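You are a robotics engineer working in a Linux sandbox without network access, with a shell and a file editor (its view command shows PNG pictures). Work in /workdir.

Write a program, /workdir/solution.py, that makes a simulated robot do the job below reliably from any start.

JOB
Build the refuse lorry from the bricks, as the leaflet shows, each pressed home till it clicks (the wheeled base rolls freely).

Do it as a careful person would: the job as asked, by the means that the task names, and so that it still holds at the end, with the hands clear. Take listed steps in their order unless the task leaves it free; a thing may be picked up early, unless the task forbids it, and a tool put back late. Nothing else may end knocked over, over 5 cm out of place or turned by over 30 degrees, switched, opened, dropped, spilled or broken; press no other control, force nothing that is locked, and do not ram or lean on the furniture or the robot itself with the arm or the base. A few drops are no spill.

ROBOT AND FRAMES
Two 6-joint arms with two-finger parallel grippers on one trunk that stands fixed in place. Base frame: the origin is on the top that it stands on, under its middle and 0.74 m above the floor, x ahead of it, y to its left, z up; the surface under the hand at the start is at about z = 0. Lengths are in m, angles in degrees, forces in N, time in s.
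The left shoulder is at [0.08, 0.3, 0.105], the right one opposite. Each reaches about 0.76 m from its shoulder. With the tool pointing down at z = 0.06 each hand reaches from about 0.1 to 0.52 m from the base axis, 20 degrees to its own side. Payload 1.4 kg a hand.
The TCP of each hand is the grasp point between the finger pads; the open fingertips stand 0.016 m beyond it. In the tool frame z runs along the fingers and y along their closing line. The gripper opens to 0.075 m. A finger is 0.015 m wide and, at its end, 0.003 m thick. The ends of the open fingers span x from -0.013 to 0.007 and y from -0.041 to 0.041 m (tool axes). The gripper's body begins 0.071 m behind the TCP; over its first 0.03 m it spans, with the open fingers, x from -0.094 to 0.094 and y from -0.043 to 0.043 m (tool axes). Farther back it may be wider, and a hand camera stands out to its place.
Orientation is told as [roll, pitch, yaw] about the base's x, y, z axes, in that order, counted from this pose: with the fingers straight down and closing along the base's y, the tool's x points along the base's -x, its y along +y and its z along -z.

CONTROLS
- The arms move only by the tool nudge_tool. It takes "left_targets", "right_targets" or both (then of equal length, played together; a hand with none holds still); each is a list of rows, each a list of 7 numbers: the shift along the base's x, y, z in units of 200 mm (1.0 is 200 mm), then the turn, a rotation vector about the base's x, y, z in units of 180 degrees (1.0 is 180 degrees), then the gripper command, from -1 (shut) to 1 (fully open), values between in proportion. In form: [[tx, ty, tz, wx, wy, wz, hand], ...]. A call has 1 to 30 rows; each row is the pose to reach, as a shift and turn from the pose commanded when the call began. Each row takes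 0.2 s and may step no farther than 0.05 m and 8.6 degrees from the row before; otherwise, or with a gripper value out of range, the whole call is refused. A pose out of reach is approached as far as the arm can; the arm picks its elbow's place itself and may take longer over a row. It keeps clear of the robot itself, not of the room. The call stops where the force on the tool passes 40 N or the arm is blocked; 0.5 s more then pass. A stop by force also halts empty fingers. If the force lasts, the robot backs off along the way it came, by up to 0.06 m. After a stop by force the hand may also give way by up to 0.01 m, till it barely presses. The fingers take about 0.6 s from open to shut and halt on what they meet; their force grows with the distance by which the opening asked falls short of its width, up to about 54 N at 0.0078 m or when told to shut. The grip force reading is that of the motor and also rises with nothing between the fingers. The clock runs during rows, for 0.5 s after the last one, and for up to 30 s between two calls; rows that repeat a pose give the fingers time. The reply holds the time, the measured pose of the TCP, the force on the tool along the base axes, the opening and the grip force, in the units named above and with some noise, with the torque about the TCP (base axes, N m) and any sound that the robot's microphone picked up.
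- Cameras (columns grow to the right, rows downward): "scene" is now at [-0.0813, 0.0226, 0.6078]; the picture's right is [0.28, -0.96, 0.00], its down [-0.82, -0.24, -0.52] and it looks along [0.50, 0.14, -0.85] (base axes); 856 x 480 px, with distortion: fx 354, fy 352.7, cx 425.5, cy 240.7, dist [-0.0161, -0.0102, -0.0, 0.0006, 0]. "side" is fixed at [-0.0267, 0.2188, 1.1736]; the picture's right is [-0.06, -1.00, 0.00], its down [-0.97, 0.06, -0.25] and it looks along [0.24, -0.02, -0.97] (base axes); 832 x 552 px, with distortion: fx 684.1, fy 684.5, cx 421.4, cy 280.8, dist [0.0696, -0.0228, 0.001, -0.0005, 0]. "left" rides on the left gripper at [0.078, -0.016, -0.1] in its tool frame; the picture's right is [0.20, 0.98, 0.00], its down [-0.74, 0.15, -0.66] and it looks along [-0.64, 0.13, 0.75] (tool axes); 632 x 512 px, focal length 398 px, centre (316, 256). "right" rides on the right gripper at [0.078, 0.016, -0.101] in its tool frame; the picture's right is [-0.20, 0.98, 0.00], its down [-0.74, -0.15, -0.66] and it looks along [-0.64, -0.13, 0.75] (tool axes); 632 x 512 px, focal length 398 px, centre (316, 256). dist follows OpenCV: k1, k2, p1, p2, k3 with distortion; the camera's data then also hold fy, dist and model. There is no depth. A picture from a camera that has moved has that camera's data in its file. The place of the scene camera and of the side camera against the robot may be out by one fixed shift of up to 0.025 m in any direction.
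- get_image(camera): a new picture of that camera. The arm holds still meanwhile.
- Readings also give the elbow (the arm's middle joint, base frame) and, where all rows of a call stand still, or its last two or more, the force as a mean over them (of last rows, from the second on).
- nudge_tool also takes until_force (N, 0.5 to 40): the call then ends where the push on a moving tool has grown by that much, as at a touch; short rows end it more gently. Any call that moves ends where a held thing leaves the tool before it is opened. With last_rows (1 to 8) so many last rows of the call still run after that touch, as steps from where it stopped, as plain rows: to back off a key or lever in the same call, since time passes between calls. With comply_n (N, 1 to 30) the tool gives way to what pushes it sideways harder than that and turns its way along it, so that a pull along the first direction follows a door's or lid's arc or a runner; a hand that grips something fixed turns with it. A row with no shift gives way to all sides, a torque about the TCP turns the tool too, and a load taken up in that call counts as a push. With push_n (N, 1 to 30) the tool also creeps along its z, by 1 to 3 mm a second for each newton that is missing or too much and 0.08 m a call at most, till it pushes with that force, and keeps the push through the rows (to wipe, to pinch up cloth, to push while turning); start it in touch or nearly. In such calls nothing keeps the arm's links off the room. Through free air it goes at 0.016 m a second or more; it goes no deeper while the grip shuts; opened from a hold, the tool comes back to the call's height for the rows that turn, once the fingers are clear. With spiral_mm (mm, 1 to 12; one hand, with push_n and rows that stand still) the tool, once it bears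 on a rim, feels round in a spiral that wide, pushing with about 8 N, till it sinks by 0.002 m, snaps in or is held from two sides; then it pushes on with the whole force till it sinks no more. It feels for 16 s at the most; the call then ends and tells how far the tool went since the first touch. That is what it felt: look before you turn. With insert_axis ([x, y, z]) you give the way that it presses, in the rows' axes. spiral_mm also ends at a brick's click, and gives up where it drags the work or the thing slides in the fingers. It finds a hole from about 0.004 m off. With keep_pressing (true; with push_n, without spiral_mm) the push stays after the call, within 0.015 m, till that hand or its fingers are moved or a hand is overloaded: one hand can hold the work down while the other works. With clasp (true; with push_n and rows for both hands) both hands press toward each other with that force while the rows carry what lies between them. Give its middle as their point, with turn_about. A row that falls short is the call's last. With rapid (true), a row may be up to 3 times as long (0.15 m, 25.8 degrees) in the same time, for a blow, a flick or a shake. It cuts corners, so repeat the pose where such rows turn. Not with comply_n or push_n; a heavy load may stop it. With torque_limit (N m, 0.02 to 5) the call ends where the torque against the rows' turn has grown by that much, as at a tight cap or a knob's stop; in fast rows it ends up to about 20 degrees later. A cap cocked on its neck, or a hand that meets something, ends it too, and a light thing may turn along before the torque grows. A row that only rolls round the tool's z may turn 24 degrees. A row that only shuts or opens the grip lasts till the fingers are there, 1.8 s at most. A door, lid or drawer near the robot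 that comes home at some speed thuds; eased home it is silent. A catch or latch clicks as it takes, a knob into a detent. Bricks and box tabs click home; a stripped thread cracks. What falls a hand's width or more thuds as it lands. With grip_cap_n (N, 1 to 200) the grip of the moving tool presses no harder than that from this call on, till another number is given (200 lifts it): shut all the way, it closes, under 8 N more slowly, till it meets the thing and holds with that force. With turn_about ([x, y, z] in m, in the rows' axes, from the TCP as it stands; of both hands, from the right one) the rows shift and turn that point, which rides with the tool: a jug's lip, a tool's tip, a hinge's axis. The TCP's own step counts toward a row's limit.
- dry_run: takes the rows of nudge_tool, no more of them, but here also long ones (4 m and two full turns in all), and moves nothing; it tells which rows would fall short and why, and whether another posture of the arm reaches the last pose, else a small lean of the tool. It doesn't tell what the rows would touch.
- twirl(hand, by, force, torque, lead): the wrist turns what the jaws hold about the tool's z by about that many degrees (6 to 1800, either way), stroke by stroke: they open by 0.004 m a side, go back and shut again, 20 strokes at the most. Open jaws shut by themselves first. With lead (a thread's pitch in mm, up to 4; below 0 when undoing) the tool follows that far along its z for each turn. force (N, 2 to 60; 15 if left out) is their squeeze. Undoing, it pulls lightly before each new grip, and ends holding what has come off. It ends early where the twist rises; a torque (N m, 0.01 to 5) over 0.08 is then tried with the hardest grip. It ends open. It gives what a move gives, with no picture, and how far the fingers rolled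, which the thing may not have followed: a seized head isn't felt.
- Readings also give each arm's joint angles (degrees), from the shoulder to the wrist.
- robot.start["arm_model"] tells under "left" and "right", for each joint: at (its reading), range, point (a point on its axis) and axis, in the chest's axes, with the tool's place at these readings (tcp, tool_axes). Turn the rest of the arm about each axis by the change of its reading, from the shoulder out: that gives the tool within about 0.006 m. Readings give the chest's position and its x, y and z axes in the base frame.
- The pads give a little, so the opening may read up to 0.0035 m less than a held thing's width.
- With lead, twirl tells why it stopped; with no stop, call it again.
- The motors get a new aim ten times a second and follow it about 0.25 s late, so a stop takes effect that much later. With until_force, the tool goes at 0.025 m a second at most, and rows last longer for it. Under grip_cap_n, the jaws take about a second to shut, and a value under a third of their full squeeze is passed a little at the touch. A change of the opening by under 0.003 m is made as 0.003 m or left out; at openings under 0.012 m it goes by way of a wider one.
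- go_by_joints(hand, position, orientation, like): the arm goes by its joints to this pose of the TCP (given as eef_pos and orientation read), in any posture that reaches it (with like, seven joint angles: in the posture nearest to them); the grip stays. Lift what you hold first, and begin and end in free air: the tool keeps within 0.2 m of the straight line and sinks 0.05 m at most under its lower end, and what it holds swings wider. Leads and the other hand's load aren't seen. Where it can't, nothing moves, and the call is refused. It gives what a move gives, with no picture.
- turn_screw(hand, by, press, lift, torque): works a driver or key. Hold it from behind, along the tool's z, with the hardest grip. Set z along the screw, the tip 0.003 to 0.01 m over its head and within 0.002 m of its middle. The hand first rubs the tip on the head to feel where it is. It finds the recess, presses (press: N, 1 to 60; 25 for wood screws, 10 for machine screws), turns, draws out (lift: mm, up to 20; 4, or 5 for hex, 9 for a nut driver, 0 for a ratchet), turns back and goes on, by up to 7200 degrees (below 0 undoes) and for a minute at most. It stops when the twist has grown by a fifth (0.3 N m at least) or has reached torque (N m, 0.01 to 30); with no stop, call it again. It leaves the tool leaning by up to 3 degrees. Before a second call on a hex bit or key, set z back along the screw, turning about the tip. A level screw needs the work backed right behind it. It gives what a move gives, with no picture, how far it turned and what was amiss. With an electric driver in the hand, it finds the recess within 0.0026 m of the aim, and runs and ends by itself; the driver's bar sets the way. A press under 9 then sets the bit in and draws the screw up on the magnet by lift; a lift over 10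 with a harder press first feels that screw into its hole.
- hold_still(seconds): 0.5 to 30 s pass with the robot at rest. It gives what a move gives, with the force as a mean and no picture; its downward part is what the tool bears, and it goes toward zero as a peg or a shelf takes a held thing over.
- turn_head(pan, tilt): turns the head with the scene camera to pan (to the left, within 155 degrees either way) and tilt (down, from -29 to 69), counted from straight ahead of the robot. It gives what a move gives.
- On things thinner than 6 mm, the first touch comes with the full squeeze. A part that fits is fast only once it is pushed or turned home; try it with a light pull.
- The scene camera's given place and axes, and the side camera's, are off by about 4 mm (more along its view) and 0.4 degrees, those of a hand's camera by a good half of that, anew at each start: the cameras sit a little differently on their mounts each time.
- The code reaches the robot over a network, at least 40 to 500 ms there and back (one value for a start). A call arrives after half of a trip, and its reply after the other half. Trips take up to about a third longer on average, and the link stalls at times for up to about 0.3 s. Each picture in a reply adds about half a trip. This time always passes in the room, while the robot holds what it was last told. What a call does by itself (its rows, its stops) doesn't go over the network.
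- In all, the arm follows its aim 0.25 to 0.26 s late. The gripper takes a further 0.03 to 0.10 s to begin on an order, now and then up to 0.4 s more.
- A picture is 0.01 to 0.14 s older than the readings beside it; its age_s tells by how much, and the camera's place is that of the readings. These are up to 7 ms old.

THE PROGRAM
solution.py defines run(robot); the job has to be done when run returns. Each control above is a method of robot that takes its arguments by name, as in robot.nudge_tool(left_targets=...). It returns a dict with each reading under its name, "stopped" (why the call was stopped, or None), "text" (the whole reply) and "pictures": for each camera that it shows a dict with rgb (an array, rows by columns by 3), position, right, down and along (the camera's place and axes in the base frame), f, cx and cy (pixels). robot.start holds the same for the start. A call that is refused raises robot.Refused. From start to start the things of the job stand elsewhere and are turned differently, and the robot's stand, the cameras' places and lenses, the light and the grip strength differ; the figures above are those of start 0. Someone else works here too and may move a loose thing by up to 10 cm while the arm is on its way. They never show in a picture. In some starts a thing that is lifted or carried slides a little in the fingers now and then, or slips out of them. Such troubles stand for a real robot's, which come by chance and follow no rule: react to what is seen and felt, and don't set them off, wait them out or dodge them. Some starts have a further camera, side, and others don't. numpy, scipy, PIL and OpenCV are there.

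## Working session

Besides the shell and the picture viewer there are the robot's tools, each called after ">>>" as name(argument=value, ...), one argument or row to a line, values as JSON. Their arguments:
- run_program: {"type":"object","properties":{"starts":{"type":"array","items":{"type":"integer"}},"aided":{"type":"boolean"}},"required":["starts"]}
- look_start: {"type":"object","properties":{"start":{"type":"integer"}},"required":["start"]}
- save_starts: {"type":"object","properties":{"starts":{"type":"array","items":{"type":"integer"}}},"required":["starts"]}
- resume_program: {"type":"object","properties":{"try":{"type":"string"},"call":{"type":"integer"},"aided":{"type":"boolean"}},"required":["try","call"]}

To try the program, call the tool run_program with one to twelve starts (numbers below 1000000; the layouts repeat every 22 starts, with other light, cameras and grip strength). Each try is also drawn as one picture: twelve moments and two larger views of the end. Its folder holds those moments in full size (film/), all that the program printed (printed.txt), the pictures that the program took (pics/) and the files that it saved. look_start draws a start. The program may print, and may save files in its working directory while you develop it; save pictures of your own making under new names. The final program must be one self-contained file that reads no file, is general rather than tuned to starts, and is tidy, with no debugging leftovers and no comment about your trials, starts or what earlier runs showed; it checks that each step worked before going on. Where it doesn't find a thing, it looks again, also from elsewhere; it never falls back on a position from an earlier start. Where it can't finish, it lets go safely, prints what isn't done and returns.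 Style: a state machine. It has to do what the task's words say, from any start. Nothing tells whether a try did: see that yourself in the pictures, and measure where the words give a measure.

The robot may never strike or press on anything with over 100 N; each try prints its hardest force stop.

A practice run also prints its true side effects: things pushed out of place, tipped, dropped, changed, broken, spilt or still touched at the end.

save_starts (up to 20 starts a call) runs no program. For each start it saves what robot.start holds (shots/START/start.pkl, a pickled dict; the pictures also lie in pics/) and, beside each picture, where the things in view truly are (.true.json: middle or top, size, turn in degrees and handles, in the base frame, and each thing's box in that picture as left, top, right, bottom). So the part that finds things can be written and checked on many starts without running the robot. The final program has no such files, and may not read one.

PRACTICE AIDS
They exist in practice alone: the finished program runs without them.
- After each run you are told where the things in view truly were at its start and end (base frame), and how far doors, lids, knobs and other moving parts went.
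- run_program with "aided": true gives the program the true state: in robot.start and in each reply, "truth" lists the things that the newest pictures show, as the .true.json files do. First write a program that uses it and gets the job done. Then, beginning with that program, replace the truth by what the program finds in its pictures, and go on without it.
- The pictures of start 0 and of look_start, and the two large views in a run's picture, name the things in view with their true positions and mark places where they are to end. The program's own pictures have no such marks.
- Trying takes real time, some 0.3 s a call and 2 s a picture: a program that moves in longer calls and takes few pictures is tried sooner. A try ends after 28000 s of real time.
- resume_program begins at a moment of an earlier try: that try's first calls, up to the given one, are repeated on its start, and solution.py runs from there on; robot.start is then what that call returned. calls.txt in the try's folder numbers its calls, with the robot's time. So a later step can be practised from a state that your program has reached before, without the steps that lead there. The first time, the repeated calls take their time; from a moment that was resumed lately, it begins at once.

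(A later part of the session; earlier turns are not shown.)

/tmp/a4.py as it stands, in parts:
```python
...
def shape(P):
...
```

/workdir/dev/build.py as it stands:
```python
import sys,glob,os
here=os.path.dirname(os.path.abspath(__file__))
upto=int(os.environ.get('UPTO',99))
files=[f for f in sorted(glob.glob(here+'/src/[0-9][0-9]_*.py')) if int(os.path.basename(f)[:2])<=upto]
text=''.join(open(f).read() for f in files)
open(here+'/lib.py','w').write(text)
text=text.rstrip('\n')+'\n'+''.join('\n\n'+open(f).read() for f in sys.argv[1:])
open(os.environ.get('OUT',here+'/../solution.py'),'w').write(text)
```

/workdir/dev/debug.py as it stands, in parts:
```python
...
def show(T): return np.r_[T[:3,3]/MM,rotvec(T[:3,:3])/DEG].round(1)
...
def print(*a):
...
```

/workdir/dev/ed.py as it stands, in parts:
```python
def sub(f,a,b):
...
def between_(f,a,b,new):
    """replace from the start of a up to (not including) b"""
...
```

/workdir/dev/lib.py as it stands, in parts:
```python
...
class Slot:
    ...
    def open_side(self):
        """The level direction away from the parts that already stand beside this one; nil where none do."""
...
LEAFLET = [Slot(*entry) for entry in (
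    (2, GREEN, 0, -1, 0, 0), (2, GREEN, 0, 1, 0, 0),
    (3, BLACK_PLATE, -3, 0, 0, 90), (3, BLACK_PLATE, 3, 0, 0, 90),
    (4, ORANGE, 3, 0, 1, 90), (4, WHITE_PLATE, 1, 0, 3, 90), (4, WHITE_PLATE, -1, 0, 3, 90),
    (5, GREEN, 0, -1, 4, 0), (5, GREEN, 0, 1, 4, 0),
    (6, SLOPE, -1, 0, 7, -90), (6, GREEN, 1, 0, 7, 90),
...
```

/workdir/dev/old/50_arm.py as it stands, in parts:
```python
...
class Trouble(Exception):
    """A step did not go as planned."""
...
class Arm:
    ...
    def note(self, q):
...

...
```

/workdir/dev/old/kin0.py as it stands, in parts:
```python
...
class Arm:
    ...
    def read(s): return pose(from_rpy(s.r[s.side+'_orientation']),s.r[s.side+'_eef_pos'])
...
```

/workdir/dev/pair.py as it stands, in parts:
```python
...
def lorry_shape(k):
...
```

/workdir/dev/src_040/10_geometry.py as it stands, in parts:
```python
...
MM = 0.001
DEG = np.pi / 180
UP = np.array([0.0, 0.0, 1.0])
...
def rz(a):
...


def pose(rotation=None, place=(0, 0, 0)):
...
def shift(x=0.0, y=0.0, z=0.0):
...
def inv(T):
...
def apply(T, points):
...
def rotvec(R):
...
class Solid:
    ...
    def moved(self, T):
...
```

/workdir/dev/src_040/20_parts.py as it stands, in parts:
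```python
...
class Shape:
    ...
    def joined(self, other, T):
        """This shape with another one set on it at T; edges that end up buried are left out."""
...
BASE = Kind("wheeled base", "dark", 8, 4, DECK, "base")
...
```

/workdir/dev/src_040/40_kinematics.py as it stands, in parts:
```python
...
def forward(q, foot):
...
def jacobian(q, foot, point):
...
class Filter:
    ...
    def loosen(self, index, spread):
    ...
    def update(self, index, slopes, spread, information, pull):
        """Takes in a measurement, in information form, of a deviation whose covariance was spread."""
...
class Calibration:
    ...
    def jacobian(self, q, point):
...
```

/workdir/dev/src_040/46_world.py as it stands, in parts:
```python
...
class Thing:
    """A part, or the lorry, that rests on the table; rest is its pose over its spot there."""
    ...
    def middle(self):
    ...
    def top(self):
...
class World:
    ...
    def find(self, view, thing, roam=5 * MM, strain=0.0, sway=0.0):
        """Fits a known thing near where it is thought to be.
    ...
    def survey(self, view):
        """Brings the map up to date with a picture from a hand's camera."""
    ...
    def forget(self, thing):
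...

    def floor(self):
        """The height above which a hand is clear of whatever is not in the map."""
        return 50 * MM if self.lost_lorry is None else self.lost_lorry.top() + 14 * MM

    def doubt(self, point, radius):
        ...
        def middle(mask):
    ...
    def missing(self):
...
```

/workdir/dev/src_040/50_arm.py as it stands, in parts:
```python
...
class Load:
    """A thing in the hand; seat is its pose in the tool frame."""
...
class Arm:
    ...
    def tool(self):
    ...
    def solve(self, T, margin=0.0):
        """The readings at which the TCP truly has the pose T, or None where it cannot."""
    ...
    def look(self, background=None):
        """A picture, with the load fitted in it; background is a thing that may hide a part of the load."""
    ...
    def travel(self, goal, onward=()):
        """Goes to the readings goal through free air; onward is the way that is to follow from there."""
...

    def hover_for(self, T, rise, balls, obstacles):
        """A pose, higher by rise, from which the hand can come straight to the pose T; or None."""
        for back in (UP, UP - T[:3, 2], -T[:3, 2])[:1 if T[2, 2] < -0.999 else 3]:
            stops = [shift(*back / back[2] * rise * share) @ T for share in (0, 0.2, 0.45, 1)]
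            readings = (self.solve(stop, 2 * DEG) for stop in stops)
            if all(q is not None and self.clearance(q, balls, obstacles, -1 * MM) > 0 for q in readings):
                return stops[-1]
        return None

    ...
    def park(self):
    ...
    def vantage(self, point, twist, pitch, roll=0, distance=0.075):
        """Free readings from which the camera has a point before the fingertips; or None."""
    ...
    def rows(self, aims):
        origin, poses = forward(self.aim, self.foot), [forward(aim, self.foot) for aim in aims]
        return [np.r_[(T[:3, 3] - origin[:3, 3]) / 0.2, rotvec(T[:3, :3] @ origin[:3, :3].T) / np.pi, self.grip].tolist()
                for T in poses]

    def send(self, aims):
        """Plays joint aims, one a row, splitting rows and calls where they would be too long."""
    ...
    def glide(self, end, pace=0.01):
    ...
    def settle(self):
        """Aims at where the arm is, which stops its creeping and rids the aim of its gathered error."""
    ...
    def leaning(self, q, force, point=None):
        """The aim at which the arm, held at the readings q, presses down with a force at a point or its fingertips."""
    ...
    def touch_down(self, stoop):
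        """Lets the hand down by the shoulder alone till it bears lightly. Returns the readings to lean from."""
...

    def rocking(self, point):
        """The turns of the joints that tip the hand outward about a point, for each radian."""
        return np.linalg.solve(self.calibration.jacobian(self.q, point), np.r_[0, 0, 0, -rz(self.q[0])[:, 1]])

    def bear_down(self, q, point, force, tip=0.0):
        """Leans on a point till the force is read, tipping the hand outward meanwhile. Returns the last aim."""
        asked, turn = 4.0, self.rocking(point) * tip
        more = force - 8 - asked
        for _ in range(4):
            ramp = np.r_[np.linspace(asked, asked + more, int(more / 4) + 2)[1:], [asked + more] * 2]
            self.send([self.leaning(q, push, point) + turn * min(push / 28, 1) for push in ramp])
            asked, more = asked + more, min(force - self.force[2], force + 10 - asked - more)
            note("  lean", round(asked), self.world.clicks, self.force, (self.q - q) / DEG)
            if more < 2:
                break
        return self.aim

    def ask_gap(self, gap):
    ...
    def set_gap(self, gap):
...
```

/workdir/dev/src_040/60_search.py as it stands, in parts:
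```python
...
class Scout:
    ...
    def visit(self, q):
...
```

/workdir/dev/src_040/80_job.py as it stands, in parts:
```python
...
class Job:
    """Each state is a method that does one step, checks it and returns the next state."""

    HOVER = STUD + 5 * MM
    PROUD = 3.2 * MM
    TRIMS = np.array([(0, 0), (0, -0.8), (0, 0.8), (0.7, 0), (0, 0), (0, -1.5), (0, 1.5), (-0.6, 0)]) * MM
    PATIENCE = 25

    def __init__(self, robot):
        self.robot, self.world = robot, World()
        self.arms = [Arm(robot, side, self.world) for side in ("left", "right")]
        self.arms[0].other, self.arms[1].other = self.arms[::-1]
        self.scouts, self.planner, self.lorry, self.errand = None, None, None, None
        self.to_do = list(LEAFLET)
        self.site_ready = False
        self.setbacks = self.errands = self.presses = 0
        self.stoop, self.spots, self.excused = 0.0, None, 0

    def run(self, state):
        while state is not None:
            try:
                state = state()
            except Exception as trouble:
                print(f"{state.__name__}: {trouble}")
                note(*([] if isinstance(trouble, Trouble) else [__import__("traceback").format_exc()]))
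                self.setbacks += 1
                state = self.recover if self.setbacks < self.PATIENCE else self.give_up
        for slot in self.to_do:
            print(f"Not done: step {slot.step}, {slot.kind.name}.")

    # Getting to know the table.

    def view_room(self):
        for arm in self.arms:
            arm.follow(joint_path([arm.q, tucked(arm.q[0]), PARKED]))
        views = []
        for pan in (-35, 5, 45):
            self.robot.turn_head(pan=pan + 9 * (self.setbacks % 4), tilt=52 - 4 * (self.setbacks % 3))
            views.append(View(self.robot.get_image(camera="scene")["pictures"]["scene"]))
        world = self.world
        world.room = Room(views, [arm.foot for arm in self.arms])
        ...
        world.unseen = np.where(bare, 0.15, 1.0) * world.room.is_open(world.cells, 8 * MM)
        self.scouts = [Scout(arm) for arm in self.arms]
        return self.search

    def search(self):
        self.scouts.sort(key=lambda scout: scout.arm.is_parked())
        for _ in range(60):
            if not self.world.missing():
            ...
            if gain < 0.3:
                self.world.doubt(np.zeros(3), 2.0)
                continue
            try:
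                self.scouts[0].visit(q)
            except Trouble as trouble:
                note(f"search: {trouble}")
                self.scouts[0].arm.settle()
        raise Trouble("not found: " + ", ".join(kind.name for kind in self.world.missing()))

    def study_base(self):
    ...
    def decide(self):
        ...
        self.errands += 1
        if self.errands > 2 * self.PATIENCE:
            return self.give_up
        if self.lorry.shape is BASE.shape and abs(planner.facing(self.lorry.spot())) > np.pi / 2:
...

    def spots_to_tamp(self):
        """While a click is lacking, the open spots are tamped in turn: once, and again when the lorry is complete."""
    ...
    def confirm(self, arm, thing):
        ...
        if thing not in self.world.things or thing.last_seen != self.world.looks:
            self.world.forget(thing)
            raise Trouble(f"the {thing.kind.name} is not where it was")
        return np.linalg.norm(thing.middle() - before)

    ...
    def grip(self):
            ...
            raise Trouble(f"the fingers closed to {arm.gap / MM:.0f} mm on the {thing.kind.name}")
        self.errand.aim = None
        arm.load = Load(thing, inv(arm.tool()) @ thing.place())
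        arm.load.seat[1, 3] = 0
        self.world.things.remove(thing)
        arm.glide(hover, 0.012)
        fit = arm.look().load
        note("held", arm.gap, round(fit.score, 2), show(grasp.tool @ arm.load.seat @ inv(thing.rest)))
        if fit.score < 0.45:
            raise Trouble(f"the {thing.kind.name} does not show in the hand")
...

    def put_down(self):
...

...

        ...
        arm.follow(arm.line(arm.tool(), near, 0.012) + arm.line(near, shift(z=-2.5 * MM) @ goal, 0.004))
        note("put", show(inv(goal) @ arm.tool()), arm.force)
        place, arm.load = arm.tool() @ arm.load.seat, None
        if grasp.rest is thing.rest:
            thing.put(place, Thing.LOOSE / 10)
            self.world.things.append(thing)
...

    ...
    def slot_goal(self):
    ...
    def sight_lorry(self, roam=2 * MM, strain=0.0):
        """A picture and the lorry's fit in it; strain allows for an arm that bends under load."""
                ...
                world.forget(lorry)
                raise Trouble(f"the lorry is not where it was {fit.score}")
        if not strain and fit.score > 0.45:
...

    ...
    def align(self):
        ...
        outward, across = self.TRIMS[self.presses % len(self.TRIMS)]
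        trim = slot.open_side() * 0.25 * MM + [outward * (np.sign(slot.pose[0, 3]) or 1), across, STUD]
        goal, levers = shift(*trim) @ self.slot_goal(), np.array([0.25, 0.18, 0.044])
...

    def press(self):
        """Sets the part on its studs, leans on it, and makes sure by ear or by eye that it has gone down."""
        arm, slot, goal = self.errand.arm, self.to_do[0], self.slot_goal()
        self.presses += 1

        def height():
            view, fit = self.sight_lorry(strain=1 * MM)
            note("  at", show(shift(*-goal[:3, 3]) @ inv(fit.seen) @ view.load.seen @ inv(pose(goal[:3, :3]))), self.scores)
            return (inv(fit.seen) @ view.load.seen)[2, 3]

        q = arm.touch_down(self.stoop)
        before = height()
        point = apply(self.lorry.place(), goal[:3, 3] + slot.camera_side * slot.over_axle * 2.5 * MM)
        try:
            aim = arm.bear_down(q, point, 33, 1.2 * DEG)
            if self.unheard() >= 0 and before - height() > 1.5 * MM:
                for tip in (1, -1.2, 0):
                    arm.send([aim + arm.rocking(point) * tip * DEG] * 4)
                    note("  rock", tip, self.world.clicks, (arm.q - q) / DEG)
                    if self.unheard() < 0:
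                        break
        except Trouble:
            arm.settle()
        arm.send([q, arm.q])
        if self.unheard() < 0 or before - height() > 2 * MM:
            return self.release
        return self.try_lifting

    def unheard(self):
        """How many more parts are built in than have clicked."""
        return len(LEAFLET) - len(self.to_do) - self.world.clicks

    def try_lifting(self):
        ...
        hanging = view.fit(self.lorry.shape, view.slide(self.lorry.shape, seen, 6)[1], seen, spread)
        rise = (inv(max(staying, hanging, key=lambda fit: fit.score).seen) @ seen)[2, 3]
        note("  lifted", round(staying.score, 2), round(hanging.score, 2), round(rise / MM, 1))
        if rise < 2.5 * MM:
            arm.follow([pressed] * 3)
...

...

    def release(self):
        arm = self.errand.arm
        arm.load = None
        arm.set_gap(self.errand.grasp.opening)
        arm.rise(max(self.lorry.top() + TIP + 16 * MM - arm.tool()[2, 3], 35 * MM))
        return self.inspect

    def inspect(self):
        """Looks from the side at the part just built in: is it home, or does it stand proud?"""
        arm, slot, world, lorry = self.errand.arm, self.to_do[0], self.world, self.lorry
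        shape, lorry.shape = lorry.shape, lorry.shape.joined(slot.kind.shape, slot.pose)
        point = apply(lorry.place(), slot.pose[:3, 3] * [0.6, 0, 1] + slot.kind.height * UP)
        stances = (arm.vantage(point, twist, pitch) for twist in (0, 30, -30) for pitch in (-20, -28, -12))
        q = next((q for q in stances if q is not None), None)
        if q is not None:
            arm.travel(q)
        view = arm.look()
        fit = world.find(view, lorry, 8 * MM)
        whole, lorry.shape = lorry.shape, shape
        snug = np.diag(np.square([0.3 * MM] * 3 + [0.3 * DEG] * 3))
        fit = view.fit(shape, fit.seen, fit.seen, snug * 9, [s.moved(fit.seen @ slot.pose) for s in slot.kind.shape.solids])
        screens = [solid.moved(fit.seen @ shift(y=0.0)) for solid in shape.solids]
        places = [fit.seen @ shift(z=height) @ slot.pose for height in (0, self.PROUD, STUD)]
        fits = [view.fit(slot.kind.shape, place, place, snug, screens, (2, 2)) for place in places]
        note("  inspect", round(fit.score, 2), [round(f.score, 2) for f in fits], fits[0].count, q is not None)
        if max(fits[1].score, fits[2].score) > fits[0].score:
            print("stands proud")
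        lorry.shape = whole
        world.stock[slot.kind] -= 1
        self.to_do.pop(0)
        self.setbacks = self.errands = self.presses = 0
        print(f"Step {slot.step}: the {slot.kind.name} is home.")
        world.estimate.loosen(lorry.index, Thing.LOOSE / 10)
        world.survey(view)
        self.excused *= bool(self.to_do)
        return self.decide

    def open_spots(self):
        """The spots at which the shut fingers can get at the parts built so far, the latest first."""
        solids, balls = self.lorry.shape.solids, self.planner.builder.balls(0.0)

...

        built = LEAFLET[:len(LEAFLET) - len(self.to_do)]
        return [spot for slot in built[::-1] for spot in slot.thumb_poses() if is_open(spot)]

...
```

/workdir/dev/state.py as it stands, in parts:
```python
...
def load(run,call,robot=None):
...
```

```bash
cd /workdir && python3 - <<'E'
import sys
sys.argv=['x','039','040']
exec(open('dev/presses.py').read().split("if __name__")[0])
np.set_printoptions(precision=2,suppress=True,linewidth=220)
sys.path.insert(0,'dev')
from lib import LEAFLET
for k in range(20):
    R=np.array([r['at'][0] for r in rows if r['k']==k and r['next']=='release'])
    print(k,LEAFLET[k].kind.name[:12],LEAFLET[k].open_side(),'med',np.median(R,0)[:5],'sd',R.std(0)[:3])
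E
awk '/Step 9: the blue/{n++} n==2{print}' runs/040_start53/notes.txt | grep -v flick | sed -n '1,70p' | grep "align \[\| at \|over\|held" | cut -c1-150
```

```text
0 green 2x4 br [0. 0. 0.] med [-0.1   0.2   3.3  -0.65 -0.2 ] sd [0.07 0.07 0.11]
1 green 2x4 br [0. 1. 0.] med [-0.1   0.3   3.15 -0.65  0.05] sd [0.08 0.07 0.14]
2 black plate [-1.  0.  0.] med [-0.4  -0.15  2.65 -0.85 -0.5 ] sd [0.17 0.1  0.26]
3 black plate [1. 0. 0.] med [ 0.45  0.    2.85 -0.8   0.15] sd [0.11 0.09 0.17]
4 orange 2x4 b [1. 0. 0.] med [ 0.4   0.05  3.1  -0.6   0.45] sd [0.19 0.07 0.19]
5 white plate [-1.  0.  0.] med [ 0.1  0.   3.4 -0.8  0.5] sd [0.07 0.04 0.16]
6 white plate [-1.  0.  0.] med [-0.1   0.    3.3  -0.7   0.25] sd [0.06 0.06 0.15]
7 green 2x4 br [0. 0. 0.] med [-0.1  0.2  3.3 -0.9 -0.1] sd [0.11 0.09 0.13]
8 green 2x4 br [0. 1. 0.] med [-0.1  0.2  3.2 -0.8  0. ] sd [0.07 0.09 0.13]
9 green sloped [0. 0. 0.] med [ 0.1  0.1  3.  -0.9 -0.3] sd [0.2  0.08 0.36]
10 green 2x4 br [1. 0. 0.] med [ 0.2  0.   3.4 -0.9  0.1] sd [0.06 0.06 0.1 ]
11 orange 1x4 b [1. 0. 0.] med [ 0.5  0.   2.6 -1.   0.4] sd [0.18 0.1  0.21]
12 orange 1x4 b [1. 0. 0.] med [ 0.4 -0.1  2.7 -1.   0.4] sd [0.17 0.11 0.19]
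13 window frame [1. 0. 0.] med [ 0.05  0.05  3.15 -0.7   0.7 ] sd [0.23 0.13 0.47]
14 grey tile [0. 0. 0.] med [-0.05  0.    3.85 -1.05  0.5 ] sd [0.22 0.14 0.33]
15 orange plate [1. 0. 0.] med [ 0.1 -0.1  3.2 -1.1  0.2] sd [0.4  0.09 0.32]
16 blue 2x2 bri [-1.  0.  0.] med [ 0.   -0.2   2.1  -0.75 -0.75] sd [0.23 0.16 0.35]
17 blue 2x2 bri [-1.  0.  0.] med [-0.25 -0.2   2.15 -0.9  -0.7 ] sd [0.16 0.15 0.15]
18 yellow tile [-1.  0.  0.] med [-0.3   0.1   2.4  -0.95 -0.45] sd [0.35 0.23 0.55]
19 yellow round [0. 0. 0.] med [ 0.1  0.   3.  -1.2  0.6] sd [0.35 0.1  0.33]
[1278] held 0.0309 0.97 [-0.5 -4.   2.1 -0.6 -0.2  0.2]
[1282]   over [ 0.74  0.39 -1.02  0.48 -1.83 -1.05] (0.79, 0.42, 0.96, 0.48)
[1284]   over [-0.05 -0.04 -0.01 -0.08 -0.27  0.13] (0.81, 0.32, 0.96, 0.49)
[1287]   align [-0.78 -2.1  -0.09] h 3.7 [-0.6  0.9] (0.82, 0.28, 0.95, 0.48)
[1289]   align [ 0.1  -0.49 -0.09] h 3.9 [-0.2  0.5] (0.83, 0.24, 0.95, 0.48)
[1291]   align [ 0.05  0.54 -0.09] h 4.3 [-0.1  0.2] (0.86, 0.21, 0.95, 0.48)
[1293]   align [ 0.03 -0.15 -0.1 ] h 3.9 [-0.2  0.3] (0.84, 0.25, 0.95, 0.48)
[1295]   at [-2.  -0.1  2.6 -1.3  0.   0.1] (0.83, 0.32, 0.94, 0.33)
[1299]   at [-4.5 -3.2 -2.7 -1.4  1.7  0.4] (0.39, 0.32, 0.0, 0.0)
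[1304]   at [-2.2 -0.   2.2 -0.9  0.6  0.1] (0.82, 0.29, 0.95, 0.32)
[1308]   align [ 1.39 -1.63 -0.11] h 3.5 [0.3 0.9] (0.83, 0.28, 0.96, 0.46)
[1310]   align [-0.41 -0.62 -0.12] h 3.8 [-0.   0.6] (0.83, 0.23, 0.95, 0.46)
[1312]   align [ 0.47  0.11 -0.1 ] h 3.9 [0.2 0.4] (0.84, 0.23, 0.95, 0.46)
[1314]   align [ 0.32  0.11 -0.11] h 4.0 [0.2 0.4] (0.83, 0.23, 0.95, 0.46)
[1316]   align [ 0.07  0.1  -0.09] h 3.9 [0.1 0.4] (0.83, 0.23, 0.93, 0.46)
[1318]   at [-1.9 -0.9  2.2 -1.  -0.   0.1] (0.82, 0.33, 0.95, 0.32)
[1322]   at [-4.1 -3.7 -2.5 -1.7  1.7  0.5] (0.48, 0.3, 0.0, 0.0)
[1327]   at [-2.2 -0.9  2.  -0.6  0.7 -0. ] (0.82, 0.3, 0.97, 0.31)
[1331]   align [-0.81 -2.31  0.04] h 3.5 [0.6 1. ] (0.82, 0.29, 0.96, 0.45)
[1333]   align [-0.17 -0.51  0.  ] h 4.0 [0.9 0.4] (0.85, 0.27, 0.96, 0.45)
[1335]   align [-0.11  0.07  0.02] h 4.1 [1.  0.3] (0.83, 0.25, 0.95, 0.45)
[1337]   at [-3.6  0.5  2.1 -0.4 -0.3  0. ] (0.83, 0.34, 0.97, 0.31)
[1341]   at [-5.6  0.9 -2.2  0.1  1.6  0.3] (0.47, 0.34, 0.0, 0.0)
[1346]   at [-3.8  0.5  1.6 -0.1  0.5 -0. ] (0.83, 0.34, 0.89, 0.31)
[1350]   align [ 1.41 -2.59  0.03] h 2.3 [0.9 0.8] (0.81, 0.35, 0.89, 0.45)
[1352]   align [0.09 0.25 0.01] h 3.0 [ 0.9 -0.2] (0.84, 0.3, 0.89, 0.45)
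[1354]   at [-1.1 -0.4  0.9 -0.4 -0.5  0.1] (0.85, 0.33, 0.0, 0.0)
```

```bash
cd /workdir && awk '/Step 10: the yellow tile/{f=1} f{print}' runs/040_start63/notes.txt | cut -c1-220 | head -30; grep -i "round\|beacon" runs/040_start63/*.txt | grep -v notes | cut -c1-400 | head; ls runs/040_start63 | head -80 | tr '\n' ' '; cat dev/src/60_search.py
```

```text
[1115] ## Step 10: the yellow tile is home.
[1115] > decide 65
[1115] > reach 66 right yellow round brick [ 0.33  0.19 12.68] tilt 32 w 0.032 to [  0.36  -0.18 -67.86]
[1118] > descend 66
[1120] poised [ 3.4  1.8  0.5 -0.6  0.4  0.1]
[1121] trimmed [ 5.1  0.8  0.2 -0.2  0.7  0.1]
[1122] down [ 0.4 -0.1 -2.6  0.1  0.3 -0.6] [-1.4 -3.7 -0.4]
[1122] > grip 66
[1125] held 0.0301 0.71 [-1.1  0.7 -2.9  0.4  0.6 -0.3]
[1125] > put_down 66
[1129] put [-51.1  -0.6 -12.8   0.2 -10.5  -0.1] [-4.  -2.5 15.6]
[1132] > decide 67
[1132] > reach 67 right yellow round brick [  0.39  -0.16 -67.85] tilt 0 w 0.032 to None
[1134] ## reach: the yellow round brick is not where it was
[1134] > recover 67
[1137] > decide 67
[1137] > search 67
[1145] search: the right arm has no free way
[1148] search: the right arm has no free way
[1160]   dry 30 ['right hand would fall short: row 27, 28, 29, 30 (row 27: joint 4 at its end (1 is at the shoulder); short by 0.009 m and 183.0 degrees; another posture of the arm reaches the last pose)']
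[1161]   dry 30 ['right hand would fall short: row 25, 26, 27, 28, 29, 30 (row 25: joint 4 at its end (1 is at the shoulder); short by 0.005 m and 191.0 degrees; another posture of the arm reaches the last pose)']
[1162]   dry 30 ['right hand would fall short: row 25, 26, 27, 28, 29, 30 (row 25: joint 4 at its end (1 is at the shoulder); short by 0.004 m and 191.0 degrees; another posture of the arm reaches the last pose)']
[1162] search: the right arm has no free way
[1245] search: the right arm has no free way
[1253]   dry 18 ['right hand would fall short: row 17 (row 17: joint 4 at its end (1 is at the shoulder); short by 0.029 m and 325.0 degrees; another posture of the arm reaches the last pose)']
[1254]   dry 22 ['right hand would fall short: row 21 (row 21: joint 4 at its end (1 is at the shoulder); short by 0.027 m and 325.0 degrees; another posture of the arm reaches the last pose)']
[1255]   dry 30 ['right hand would fall short: row 29 (row 29: joint 4 at its end (1 is at the shoulder); short by 0.031 m and 319.0 degrees; another posture of the arm reaches the last pose)']
[1256]   dry 30 ['right hand would fall short: row 29 (row 29: joint 4 at its end (1 is at the shoulder); short by 0.062 m and 309.0 degrees; another posture of the arm reaches the last pose)']
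[1257]   dry 30 ['right hand would fall short: row 29 (row 29: joint 4 at its end (1 is at the shoulder); short by 0.015 m and 324.0 degrees; another posture of the arm reaches the last pose)']
[1258]   dry 30 ['right hand would fall short: row 29 (row 29: joint 4 at its end (1 is at the shoulder); short by 0.014 m and 323.0 degrees; another posture of the arm reaches the last pose)']
runs/040_start63/printed.txt:[1134] reach: the yellow round brick is not where it was
runs/040_start63/printed.txt:[1369] search: not found: yellow round brick
calls.txt film film.png map.pkl notes.txt pics printed.txt solution.py start.pkl state_1009.pkl state_1057.pkl state_106.pkl state_1080.pkl state_1091.pkl state_1113.pkl state_1134.pkl state_121.pkl state_131.pkl state_1369.pkl state_146.pkl state_174.pkl state_194.pkl state_205.pkl state_231.pkl state_248.pkl state_259.pkl state_277.pkl state_307.pkl state_327.pkl state_359.pkl state_373.pkl state_401.pkl state_418.pkl state_449.pkl state_469.pkl state_474.pkl state_479.pkl state_509.pkl state_530.pkl state_560.pkl state_578.pkl state_609.pkl state_626.pkl state_658.pkl state_676.pkl state_707.pkl state_732.pkl state_736.pkl state_835.pkl state_841.pkl state_868.pkl state_881.pkl state_905.pkl state_916.pkl state_932.pkl state_960.pkl state_986.pkl 

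# ---------------------------------------------------------------- searching the table

class Scout:
    """Picks, for one arm, the poses from which its camera sees most of what still needs a look."""

    STANCES = [(0.22, 0.13, 15), (0.27, 0.15, -5), (0.36, 0.16, -12), (0.46, 0.15, -20), (0.55, 0.14, -30)]

    def __init__(self, arm):
        self.arm, self.world = arm, arm.world
        poses = [pose(rz(swing * DEG) @ ry(pitch * DEG) @ rx(roll * DEG) @ rz(twist * DEG) @ DOWN,
                      arm.foot * [1, 1, 0] + rz(swing * DEG) @ [out, 0, high])
                 for swing in range(-120, 121, 15) for out, high, pitch in self.STANCES
                 for twist, roll in ((-90, -10), (-45, 10), (0, 0), (45, -10), (90, 10))]
        self.stances = [q for q in map(arm.solve, poses) if q is not None]
        self.visited = []

    def covers(self, q, cells):
        camera = self.arm.calibration.tool(q) @ self.arm.calibration.mount()
        local = apply(inv(camera), cells)
        across, down = np.abs(local[:, 0]) / local[:, 2], local[:, 1] / local[:, 2]
        framed = (across < 0.62) & (down > -0.48) & ((down < -0.15) | (across < 0.13) & (down < 0.2))
        return framed & (local[:, 2] > 0) & (np.linalg.norm(local, axis=1) < min(World.RANGE - 0.04, 2.2 * camera[2, 3]))

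    def aimed(self, cells, weights):
        """Readings, drawn by chance, from which the camera looks right at one of these cells."""
        arm, chance, found = self.arm, np.random.default_rng(self.world.looks), []
        for cell in chance.choice(cells, 600, p=weights / weights.sum()):
            pitch, roll, twist = chance.uniform((-65, -45, -112), (45, 45, 112)) * DEG
            R = rz(bearing(cell - arm.foot)) @ ry(pitch) @ rx(roll) @ rz(twist) @ DOWN
            sight = apply(arm.calibration.mount(), unit(np.array([0, -0.3, 1])) * chance.uniform(0.22, 0.32))
            T = pose(R, cell - R @ sight)
            if T[2, 3] > 0.09:
                found.append(arm.solve(T))
        return [q for q in found if q is not None]

    def best(self):
        """The gain and the readings of the most telling pose that is free: a stance or, once these run low, any."""
        arm, wanted = self.arm, self.world.unseen > 0.01
        cells, weights = self.world.cells[wanted], self.world.unseen[wanted]
        if not len(cells):
            return 0.0, None
        own = np.linalg.norm(cells - arm.foot, axis=1) < np.linalg.norm(cells - arm.other.foot, axis=1) + 0.1
        weights = weights * np.where(own, 1.0, 0.1)
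        best = self.best_of(self.stances, cells, weights)
        if best[0] < 10:
            best = self.best_of(self.stances + self.aimed(cells, weights), cells, weights)
        return best

    def best_of(self, readings, cells, weights):
        arm = self.arm
        gains = np.array([weights[self.covers(q, cells)].sum() for q in readings])
        gains /= 1 + np.abs((readings - arm.q) * [1, 1, 1, 0.3, 0.3, 0.3]).sum(1) / 3
        for q in self.visited:
            gains *= np.where(np.abs(readings - q).max(1) < 12 * DEG, 0.2, 1.0)
        balls, obstacles = arm.balls(), arm.obstacles(15 * MM)
        return next(((gains[i], readings[i]) for i in np.argsort(-gains)
                     if arm.clearance(readings[i], balls, obstacles) > 5 * MM), (0.0, None))

    def visit(self, q):
        self.visited.append(q)
        self.arm.other.park()
        self.arm.travel(q)
        self.world.survey(self.arm.look())
```

```bash
cd /workdir && python3 dev/pics.py runs/040_start63 1124 1138 1 3 0.6 && sed -n '1126,1132p' runs/040_start63/calls.txt | cut -c1-200
```

```text
1126 1793.3 s dry_run
1127 1798.7 s nudge_tool
1128 1798.8 s get_image
1129 1801.4 s nudge_tool
1130 1803.2 s nudge_tool
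1131 1804.9 s nudge_tool
1132 1805.0 s get_image
```

View /workdir/dev/t.png

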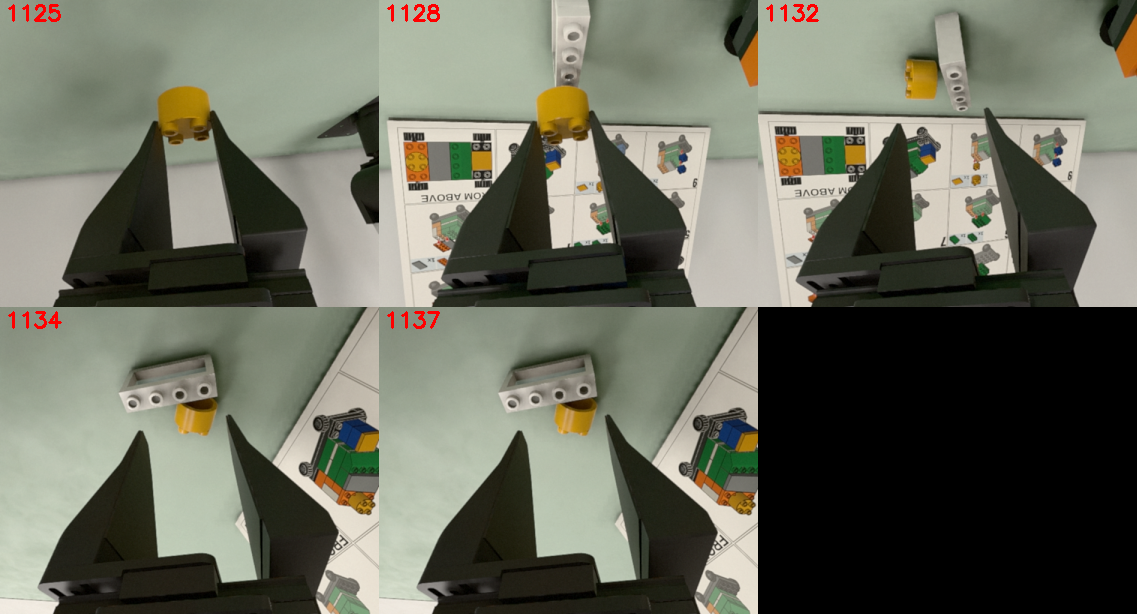

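```bash
cd /workdir && cat > /tmp/e1.py <<'E'
import sys; sys.path.insert(0,'dev')
from ed import *
J='80_job.py'
sub(J,'''    PROUD = 3.2 * MM
    TRIMS = np.array([(0, 0), (0, -0.8), (0, 0.8), (0.7, 0), (0, 0), (0, -1.5), (0, 1.5), (-0.6, 0)]) * MM
''','''    TRIMS = np.array([(0, 0), (0.6, 0), (0, 0.4), (-0.6, 0), (0, 0), (0.6, -0.7), (1.3, 0), (0, 0.9)]) * MM
''')
sub(J,'''        self.site_ready = False
        self.setbacks = self.errands = self.presses = 0
''','''        self.site_ready = self.unchecked = False
        self.setbacks = self.errands = self.presses = self.snags = 0
''')
sub(J,'''                state = self.recover if self.setbacks < self.PATIENCE else self.give_up
        for slot in self.to_do:
            print(f"Not done: step {slot.step}, {slot.kind.name}.")
''','''                state = self.recover if self.setbacks < self.PATIENCE else self.give_up
        for slot in self.to_do:
            print(f"Not done: step {slot.step}, {slot.kind.name}.")
        if self.unheard() > 0:
            print(f"Not sure: {self.unheard()} of the parts built in gave no click.")
''')
sub(J,'''                self.world.doubt(np.zeros(3), 2.0)
                continue
''','''                self.world.doubt(np.zeros(3), 2.0)
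                self.world.fallen.update(self.world.missing())
                continue
''')
sub(J,'''            return self.search
        if self.site_ready and self.spots_to_tamp():
''','''            return self.search
        if self.unchecked:
            return self.inspect
        if self.site_ready and self.spots_to_tamp():
''')
sub(J,'''        if self.errands > 2 * self.PATIENCE:
''','''        if self.errands > 2 * self.PATIENCE or self.snags > 2:
''')
sub(J,'''            self.world.forget(thing)
            raise Trouble(f"the {thing.kind.name} is not where it was")
''','''            self.world.lose(thing)
            raise Trouble(f"the {thing.kind.name} is not where it was")
''')
sub(J,'''        self.errand.aim = None
        arm.load = Load(thing, inv(arm.tool()) @ thing.place())
        arm.load.seat[1, 3] = 0
        self.world.things.remove(thing)
        arm.glide(hover, 0.012)
''','''        load = Load(thing, inv(arm.tool()) @ thing.place())
        load.seat[1, 3] = 0
        self.snags += 1
        arm.glide(hover, 0.012)
        arm.load, self.errand.aim, self.snags = load, None, 0
        self.world.things.remove(thing)
''')
sub(J,'''        note("put", show(inv(goal) @ arm.tool()), arm.force)
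''','''        note("put", show(inv(goal) @ arm.tool()), arm.force)
        if (arm.tool() - goal)[2, 3] > 7 * MM:
            raise Trouble(f"something lies under the {thing.kind.name}")
''')
sub(J,'''trim = slot.open_side() * 0.25 * MM''','''trim = slot.open_side() * 0.3 * MM''')
between_(J,'''    def press(self):''','''    def unheard(self):''','''    def press(self):
        """Sets the part on its studs, leans on it if they have entered, and makes sure by ear or by eye that it is down.

        No picture is taken while the hand leans, since a click would go unheard meanwhile.
        """
        arm, slot, goal = self.errand.arm, self.to_do[0], self.slot_goal()
        self.presses += 1

        def offset():
            view, fit = self.sight_lorry(strain=1 * MM)
            note("  at", show(shift(*-goal[:3, 3]) @ inv(fit.seen) @ view.load.seen @ inv(pose(goal[:3, :3]))), self.scores)
            return (inv(fit.seen) @ view.load.seen - goal)[:3, 3]

        q = arm.touch_down(self.stoop)
        before = offset()
        if (np.abs(before) > (np.array([1.4, 0.8, 3.85 if slot.over_axle else 4.5]) + 0.08 * self.presses) * MM).any():
            return self.try_lifting
        point = apply(self.lorry.place(), goal[:3, 3] + slot.camera_side * slot.over_axle * 2.5 * MM)
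        try:
            arm.bear_down(q, point, 33, 1.2 * DEG)
        except Trouble:
            arm.settle()
        arm.send([q, arm.q])
        if self.unheard() < 0 or 2 * MM < (before - offset())[2] < 6 * MM:
            return self.release
        return self.try_lifting

''')
sub(J,'''        rise = (inv(max(staying, hanging, key=lambda fit: fit.score).seen) @ seen)[2, 3]
        note("  lifted", round(staying.score, 2), round(hanging.score, 2), round(rise / MM, 1))
''','''        fit = max(staying, hanging, key=lambda fit: fit.score)
        rise = (inv(fit.seen) @ seen)[2, 3]
        note("  lifted", round(staying.score, 2), round(hanging.score, 2), round(rise / MM, 1))
        if fit.score < 0.45:
            raise Trouble("the lorry has slipped from under the part")
''')
between_(J,'''    def release(self):''','''    def open_spots(self):''','''    def release(self):
        arm = self.errand.arm
        arm.load = None
        self.count_built(len(self.built()) + 1)
        arm.set_gap(self.errand.grasp.opening)
        arm.rise(max(self.lorry.top() + TIP + 16 * MM - arm.tool()[2, 3], 35 * MM))
        return self.inspect

    def built(self):
        return LEAFLET[:len(LEAFLET) - len(self.to_do)]

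    def count_built(self, count):
        """Notes that so many of the leaflet's parts are on the lorry."""
        self.unchecked, self.to_do = count > len(self.built()), LEAFLET[count:]
        self.lorry.shape = lorry_shape(count)
        self.world.stock = Counter([BASE] + [slot.kind for slot in self.to_do])

    def inspect(self):
        """Looks at the part just built in. One that has neither clicked nor shows in its place is looked for."""
        arm, slot, world, lorry = self.planner.builder, self.built()[-1], self.world, self.lorry
        below, snug = lorry_shape(len(self.built()) - 1), np.diag(np.square([0.3 * MM] * 3 + [0.3 * DEG] * 3))
        point = apply(lorry.place(), slot.pose[:3, 3] * [0.6, 0, 1] + slot.kind.height * UP)
        stances = (arm.vantage(point, twist, pitch) for twist in (0, 30, -30) for pitch in (-20, -28, -12))
        q = next((q for q in stances if q is not None), None)
        if q is not None:
            arm.other.park()
            arm.travel(q)
        view = arm.look()
        seen = world.find(view, lorry, 8 * MM).seen
        fit = view.fit(below, seen, seen, snug * 9, [solid.moved(seen @ slot.pose) for solid in slot.kind.shape.solids])
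        place = fit.seen @ slot.pose
        part = view.fit(slot.kind.shape, place, place, snug, [solid.moved(fit.seen) for solid in below.solids], (2, 2))
        note("  inspect", round(fit.score, 2), round(part.score, 2), part.count, q is not None)
        if self.unheard() > 0 and fit.score < 0.45:
            world.forget(lorry)
            raise Trouble("the lorry is not where it was")
        world.estimate.loosen(lorry.index, Thing.LOOSE / 10)
        if self.unheard() > 0 and part.score < 0.45:
            self.count_built(len(self.built()) - 1)
            world.fallen[slot.kind] += 1
            world.doubt(lorry.middle(), 0.14)
            raise Trouble(f"the {slot.kind.name} is not in its place")
        self.unchecked = False
        self.setbacks = self.errands = self.presses = 0
        print(f"Step {slot.step}: the {slot.kind.name} is in its place.")
        world.survey(view)
        self.excused *= bool(self.to_do)
        return self.decide

''')
sub(J,'''        built = LEAFLET[:len(LEAFLET) - len(self.to_do)]
        return [spot for slot in built[::-1] for''','''        return [spot for slot in self.built()[::-1] for''')
sub(J,'''        return len(LEAFLET) - len(self.to_do) - self.world.clicks''','''        return len(self.built()) - self.world.clicks''')
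sub(J,'''            self.world.forget(thing)
            self.world.fallen[thing.kind] += 1
''','''            self.world.lose(thing)
''')
sub(J,'''raise Trouble(f"the lorry is not where it was {fit.score}")''','''raise Trouble("the lorry is not where it was")''')
W='46_world.py'
sub(W,'''    def floor(self):''','''    def lose(self, thing):
        """Forgets a thing that may have tumbled."""
        self.forget(thing)
        self.fallen[thing.kind] += thing.kind is not BASE

    def floor(self):''')
A='50_arm.py'
sub(A,'''        origin, poses = forward(self.aim, self.foot), [forward(aim, self.foot) for aim in aims]
        return [np.r_[(T[:3, 3] - origin[:3, 3]) / 0.2, rotvec(T[:3, :3] @ origin[:3, :3].T) / np.pi, self.grip].tolist()
                for T in poses]
''','''        """Joint aims as the robot's rows; a turn is counted on past half a revolution."""
        origin, turn, rows = forward(self.aim, self.foot), np.zeros(3), []
        for T in (forward(aim, self.foot) for aim in aims):
            short = rotvec(T[:3, :3] @ origin[:3, :3].T) / np.pi
            long = short - 2 * short / max(np.linalg.norm(short), 1e-9)
            turn = long if np.linalg.norm(long - turn) < np.linalg.norm(short - turn) < 9 and turn.any() else short
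            rows.append(np.r_[(T[:3, 3] - origin[:3, 3]) / 0.2, turn, self.grip].tolist())
        return rows
'''.replace(''' < np.linalg.norm(short - turn) < 9 and turn.any() else''',''' < np.linalg.norm(short - turn) else'''))
sub(A,'''Leans on a point till the force is read, tipping the hand outward meanwhile. Returns the last aim."""
        asked, turn = 4.0, self.rocking(point) * tip
''','''Leans on a point till the force is read or the point gives way, tipping the hand outward meanwhile."""
        outward = np.linalg.solve(self.calibration.jacobian(self.q, point), np.r_[0, 0, 0, -rz(self.q[0])[:, 1]])
        asked, height = 4.0, self.tool()[2, 3]
''')
sub(A,'''self.leaning(q, push, point) + turn * min(push / 28, 1)''','''self.leaning(q, push, point) + outward * tip * min(push / 28, 1)''')
sub(A,'''            if more < 2:
                break
        return self.aim
''','''            note("  sank", round((height - self.tool()[2, 3]) / MM, 1))
            if more < 2 or height - self.tool()[2, 3] > 14 * MM:
                break
''')
between_(A,'''    def rocking(self, point):''','''    def bear_down(''','')
E
python3 /tmp/e1.py && sed -n 1,95p dev/src/20_parts.py | grep -n "def \|class " ; head -30 dev/src/10_geometry.py; grep -n "joined" -A12 dev/src/20_parts.py | head -40
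```

```text
9:class Shape:
15:    def __init__(self):
19:    def add(self, points, tangents, brighter=0.0):
24:    def line(self, a, b):
28:    def loop(self, corners):
32:    def ring(self, T, radius, count, outside=0):
39:    def prism(self, half_length, profile):
47:    def block(self, half_length, half_width, low, high):
50:    def cylinder(self, T, radius, low, high, count):
54:    def stud_grid(self, columns, rows, z, y=0.0):
61:    def hollow(self, columns, rows):
69:    def corners(self):
72:    def joined(self, other, T):
87:class Kind:
90:    def __init__(self, name, colour, columns, rows, height, form="brick"):
"""Builds the refuse lorry of the leaflet from the loose bricks on the table."""
import itertools
from collections import Counter
from functools import cached_property

import cv2
import numpy as np
from scipy.linalg import block_diag
from scipy.spatial import ConvexHull
from scipy.spatial.transform import Rotation

MM = 0.001
DEG = np.pi / 180
UP = np.array([0.0, 0.0, 1.0])
DOWN = np.diag([-1.0, 1.0, -1.0])


# ---------------------------------------------------------------- geometry

def rx(a):
    c, s = np.cos(a), np.sin(a)
    return np.array([[1, 0, 0], [0, c, -s], [0, s, c]])


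def ry(a):
    c, s = np.cos(a), np.sin(a)
    return np.array([[c, 0, s], [0, 1, 0], [-s, 0, c]])


def rz(a):
72:    def joined(self, other, T):
73-        """This shape with another one set on it at T; edges that end up buried are left out."""
74-        whole = Shape()
75-        solids = [s.moved(T) for s in other.solids]
76-        keep = np.min([s.distance(self.points) for s in solids], axis=0) > -1 * MM
77-        whole.add(self.points[keep], self.tangents[keep], self.brighter[keep])
78-        points = apply(T, other.points)
79-        fresh = np.min([s.distance(points) for s in self.solids], axis=0) > 0.5 * MM
80-        whole.add(points[fresh], other.tangents[fresh] @ T[:3, :3].T, other.brighter[fresh] @ T[:3, :3].T)
81-        whole.solids = self.solids + solids
82-        whole.studs = [p for p in self.studs if min(s.distance(p) for s in solids) > 0]
83-        whole.studs += [apply(T, p) for p in other.studs]
84-        return whole
```

```bash
cd /workdir && cat > /tmp/e2.py <<'E'
import sys; sys.path.insert(0,'dev')
from ed import *
J='80_job.py'
sub(J,'''        load = Load(thing, inv(arm.tool()) @ thing.place())
        load.seat[1, 3] = 0
        self.snags += 1
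        arm.glide(hover, 0.012)
        arm.load, self.errand.aim, self.snags = load, None, 0
        self.world.things.remove(thing)
''','''        low, seat = arm.tool()[2, 3], inv(arm.tool()) @ thing.place()
        seat[1, 3] = 0
        try:
            arm.glide(hover, 0.012)
        except Trouble:
            if arm.tool()[2, 3] < low + 20 * MM:
                self.snags += 1
                raise Trouble(f"the {thing.kind.name} is stuck fast")
            arm.settle()
        arm.load, self.errand.aim, self.snags = Load(thing, seat), None, 0
        self.world.things.remove(thing)
''')
sub(J,'''        stances = (arm.vantage(point, twist, pitch) for twist in (0, 30, -30) for pitch in (-20, -28, -12))
        q = next((q for q in stances if q is not None), None)
        if q is not None:
            arm.other.park()
            arm.travel(q)
        view = arm.look()
''','''        arm.other.park()
        for twist, pitch in itertools.product((0, 30, -30), (-20, -28, -12)):
            q = arm.vantage(point, twist, pitch)
            if q is not None and arm.reaches(q):
                break
        view = arm.look()
''')
sub(J,'''            if q is not None:
                arm.travel(q)
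                self.world.survey(arm.look())
''','''            if q is not None and arm.reaches(q):
                self.world.survey(arm.look())
''')
sub(J,'''            try:
                self.scouts[0].visit(q)
            except Trouble as trouble:
                note(f"search: {trouble}")
                self.scouts[0].arm.settle()
''','''            self.scouts[0].visit(q)
''')
sub('60_search.py','''        self.arm.travel(q)
        self.world.survey(self.arm.look())''','''        if self.arm.reaches(q):
            self.world.survey(self.arm.look())''')
sub('50_arm.py','''    def hover_for(self''','''    def reaches(self, goal):
        """Tries to go to the readings goal, and tells whether it got there."""
        try:
            self.travel(goal)
        except Trouble as trouble:
            note(f"reaches: {trouble}")
            self.settle()
            return False
        return True

    def hover_for(self''')
sub('10_geometry.py','import cached_property','import cached_property, lru_cache')
open('dev/src/20_parts.py','a').write('''

@lru_cache(maxsize=None)
def lorry_shape(count):
    """The lorry with so many of the leaflet's parts on it."""
    if count == 0:
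        return BASE.shape
    slot = LEAFLET[count - 1]
    return lorry_shape(count - 1).joined(slot.kind.shape, slot.pose)
''')
E
python3 /tmp/e2.py; grep -n "stock" dev/src/*.py; grep -n "!!" runs/040_start60/notes.txt | head -3 | cut -c1-400; grep -n -B6 -m1 "!!" runs/040_start60/notes.txt | cut -c1-200; tail -5 dev/src/20_parts.py; grep -n "class Trouble" -A3 dev/src/*.py
```

```text
dev/src/46_world.py:64:        self.stock = Counter([BASE] + [slot.kind for slot in LEAFLET])
dev/src/46_world.py:234:        kinds = [kind for kind in KINDS if kind.colour == colour and self.stock[kind] and not (kind is BASE and self.base_found)]
dev/src/46_world.py:301:            for thing in found[self.stock[kind]:]:
dev/src/46_world.py:305:        return [kind for kind in KINDS if sum(thing.kind is kind for thing in self.things) < self.stock[kind]]
dev/src/80_job.py:424:        self.world.stock = Counter([BASE] + [slot.kind for slot in self.to_do])
506:[643] !! nudge_tool ['t: 990.8', "left joints allow a turn about the tool's z of: [130.0, -120.0]", 'stops so far: 1, the hardest at 46 N', 'stopped in row 5 (left hand): the force on the tool passed its limit at 46 N (the readings are from after the stop); the commanded pose is now the measured one']
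509:[645] !! nudge_tool ['t: 993.2', "left joints allow a turn about the tool's z of: [130.0, -120.0]", 'stops so far: 2, the hardest at 50 N', 'stopped in row 6 (left hand): the force on the tool passed its limit at 50 N (the readings are from after the stop); the commanded pose is now the measured one']
512:[647] !! nudge_tool ['t: 995.5', "left joints allow a turn about the tool's z of: [0.0, -110.0]", 'stops so far: 3, the hardest at 50 N', 'stopped in row 5 (left hand): the force on the tool passed its limit at 50 N (the readings are from after the stop); the commanded pose is now the measured one']
500-[635] > reach 38 left window frame [ 0.11  0.4  77.33] tilt 32 w 0.016 to [  0.21   0.58 -26.97]
501-[638] > descend 38
502-[640] poised [ 4.2 -1.2  1.4 -0.2  0.8  0. ]
503-[640] trimmed [ 4.2 -1.2  1.4 -0.2  0.8  0. ]
504-[641] down [ 2.4 -0.2  0.4 -0.4  0.8  0.2] [-1.4  0.4  1.1]
505-[641] > grip 38
506:[643] !! nudge_tool ['t: 990.8', "left joints allow a turn about the tool's z of: [130.0, -120.0]", 'stops so far: 1, the hardest at 46 N', 'stopped in row 5 (left hand): the force on the tool pas
    """The lorry with so many of the leaflet's parts on it."""
    if count == 0:
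        return BASE.shape
    slot = LEAFLET[count - 1]
    return lorry_shape(count - 1).joined(slot.kind.shape, slot.pose)
dev/src/44_room.py:5:class Trouble(Exception):
dev/src/44_room.py-6-    """A step did not go as planned."""
dev/src/44_room.py-7-
dev/src/44_room.py-8-
```

```bash
cd /workdir && python3 dev/build.py dev/debug.py && python3 -m pyflakes solution.py 2>/dev/null | head; python3 -c "
import ast;ast.parse(open('solution.py').read());print('ok')" && cp -r dev/src dev/src_046
```

```text
ok
```

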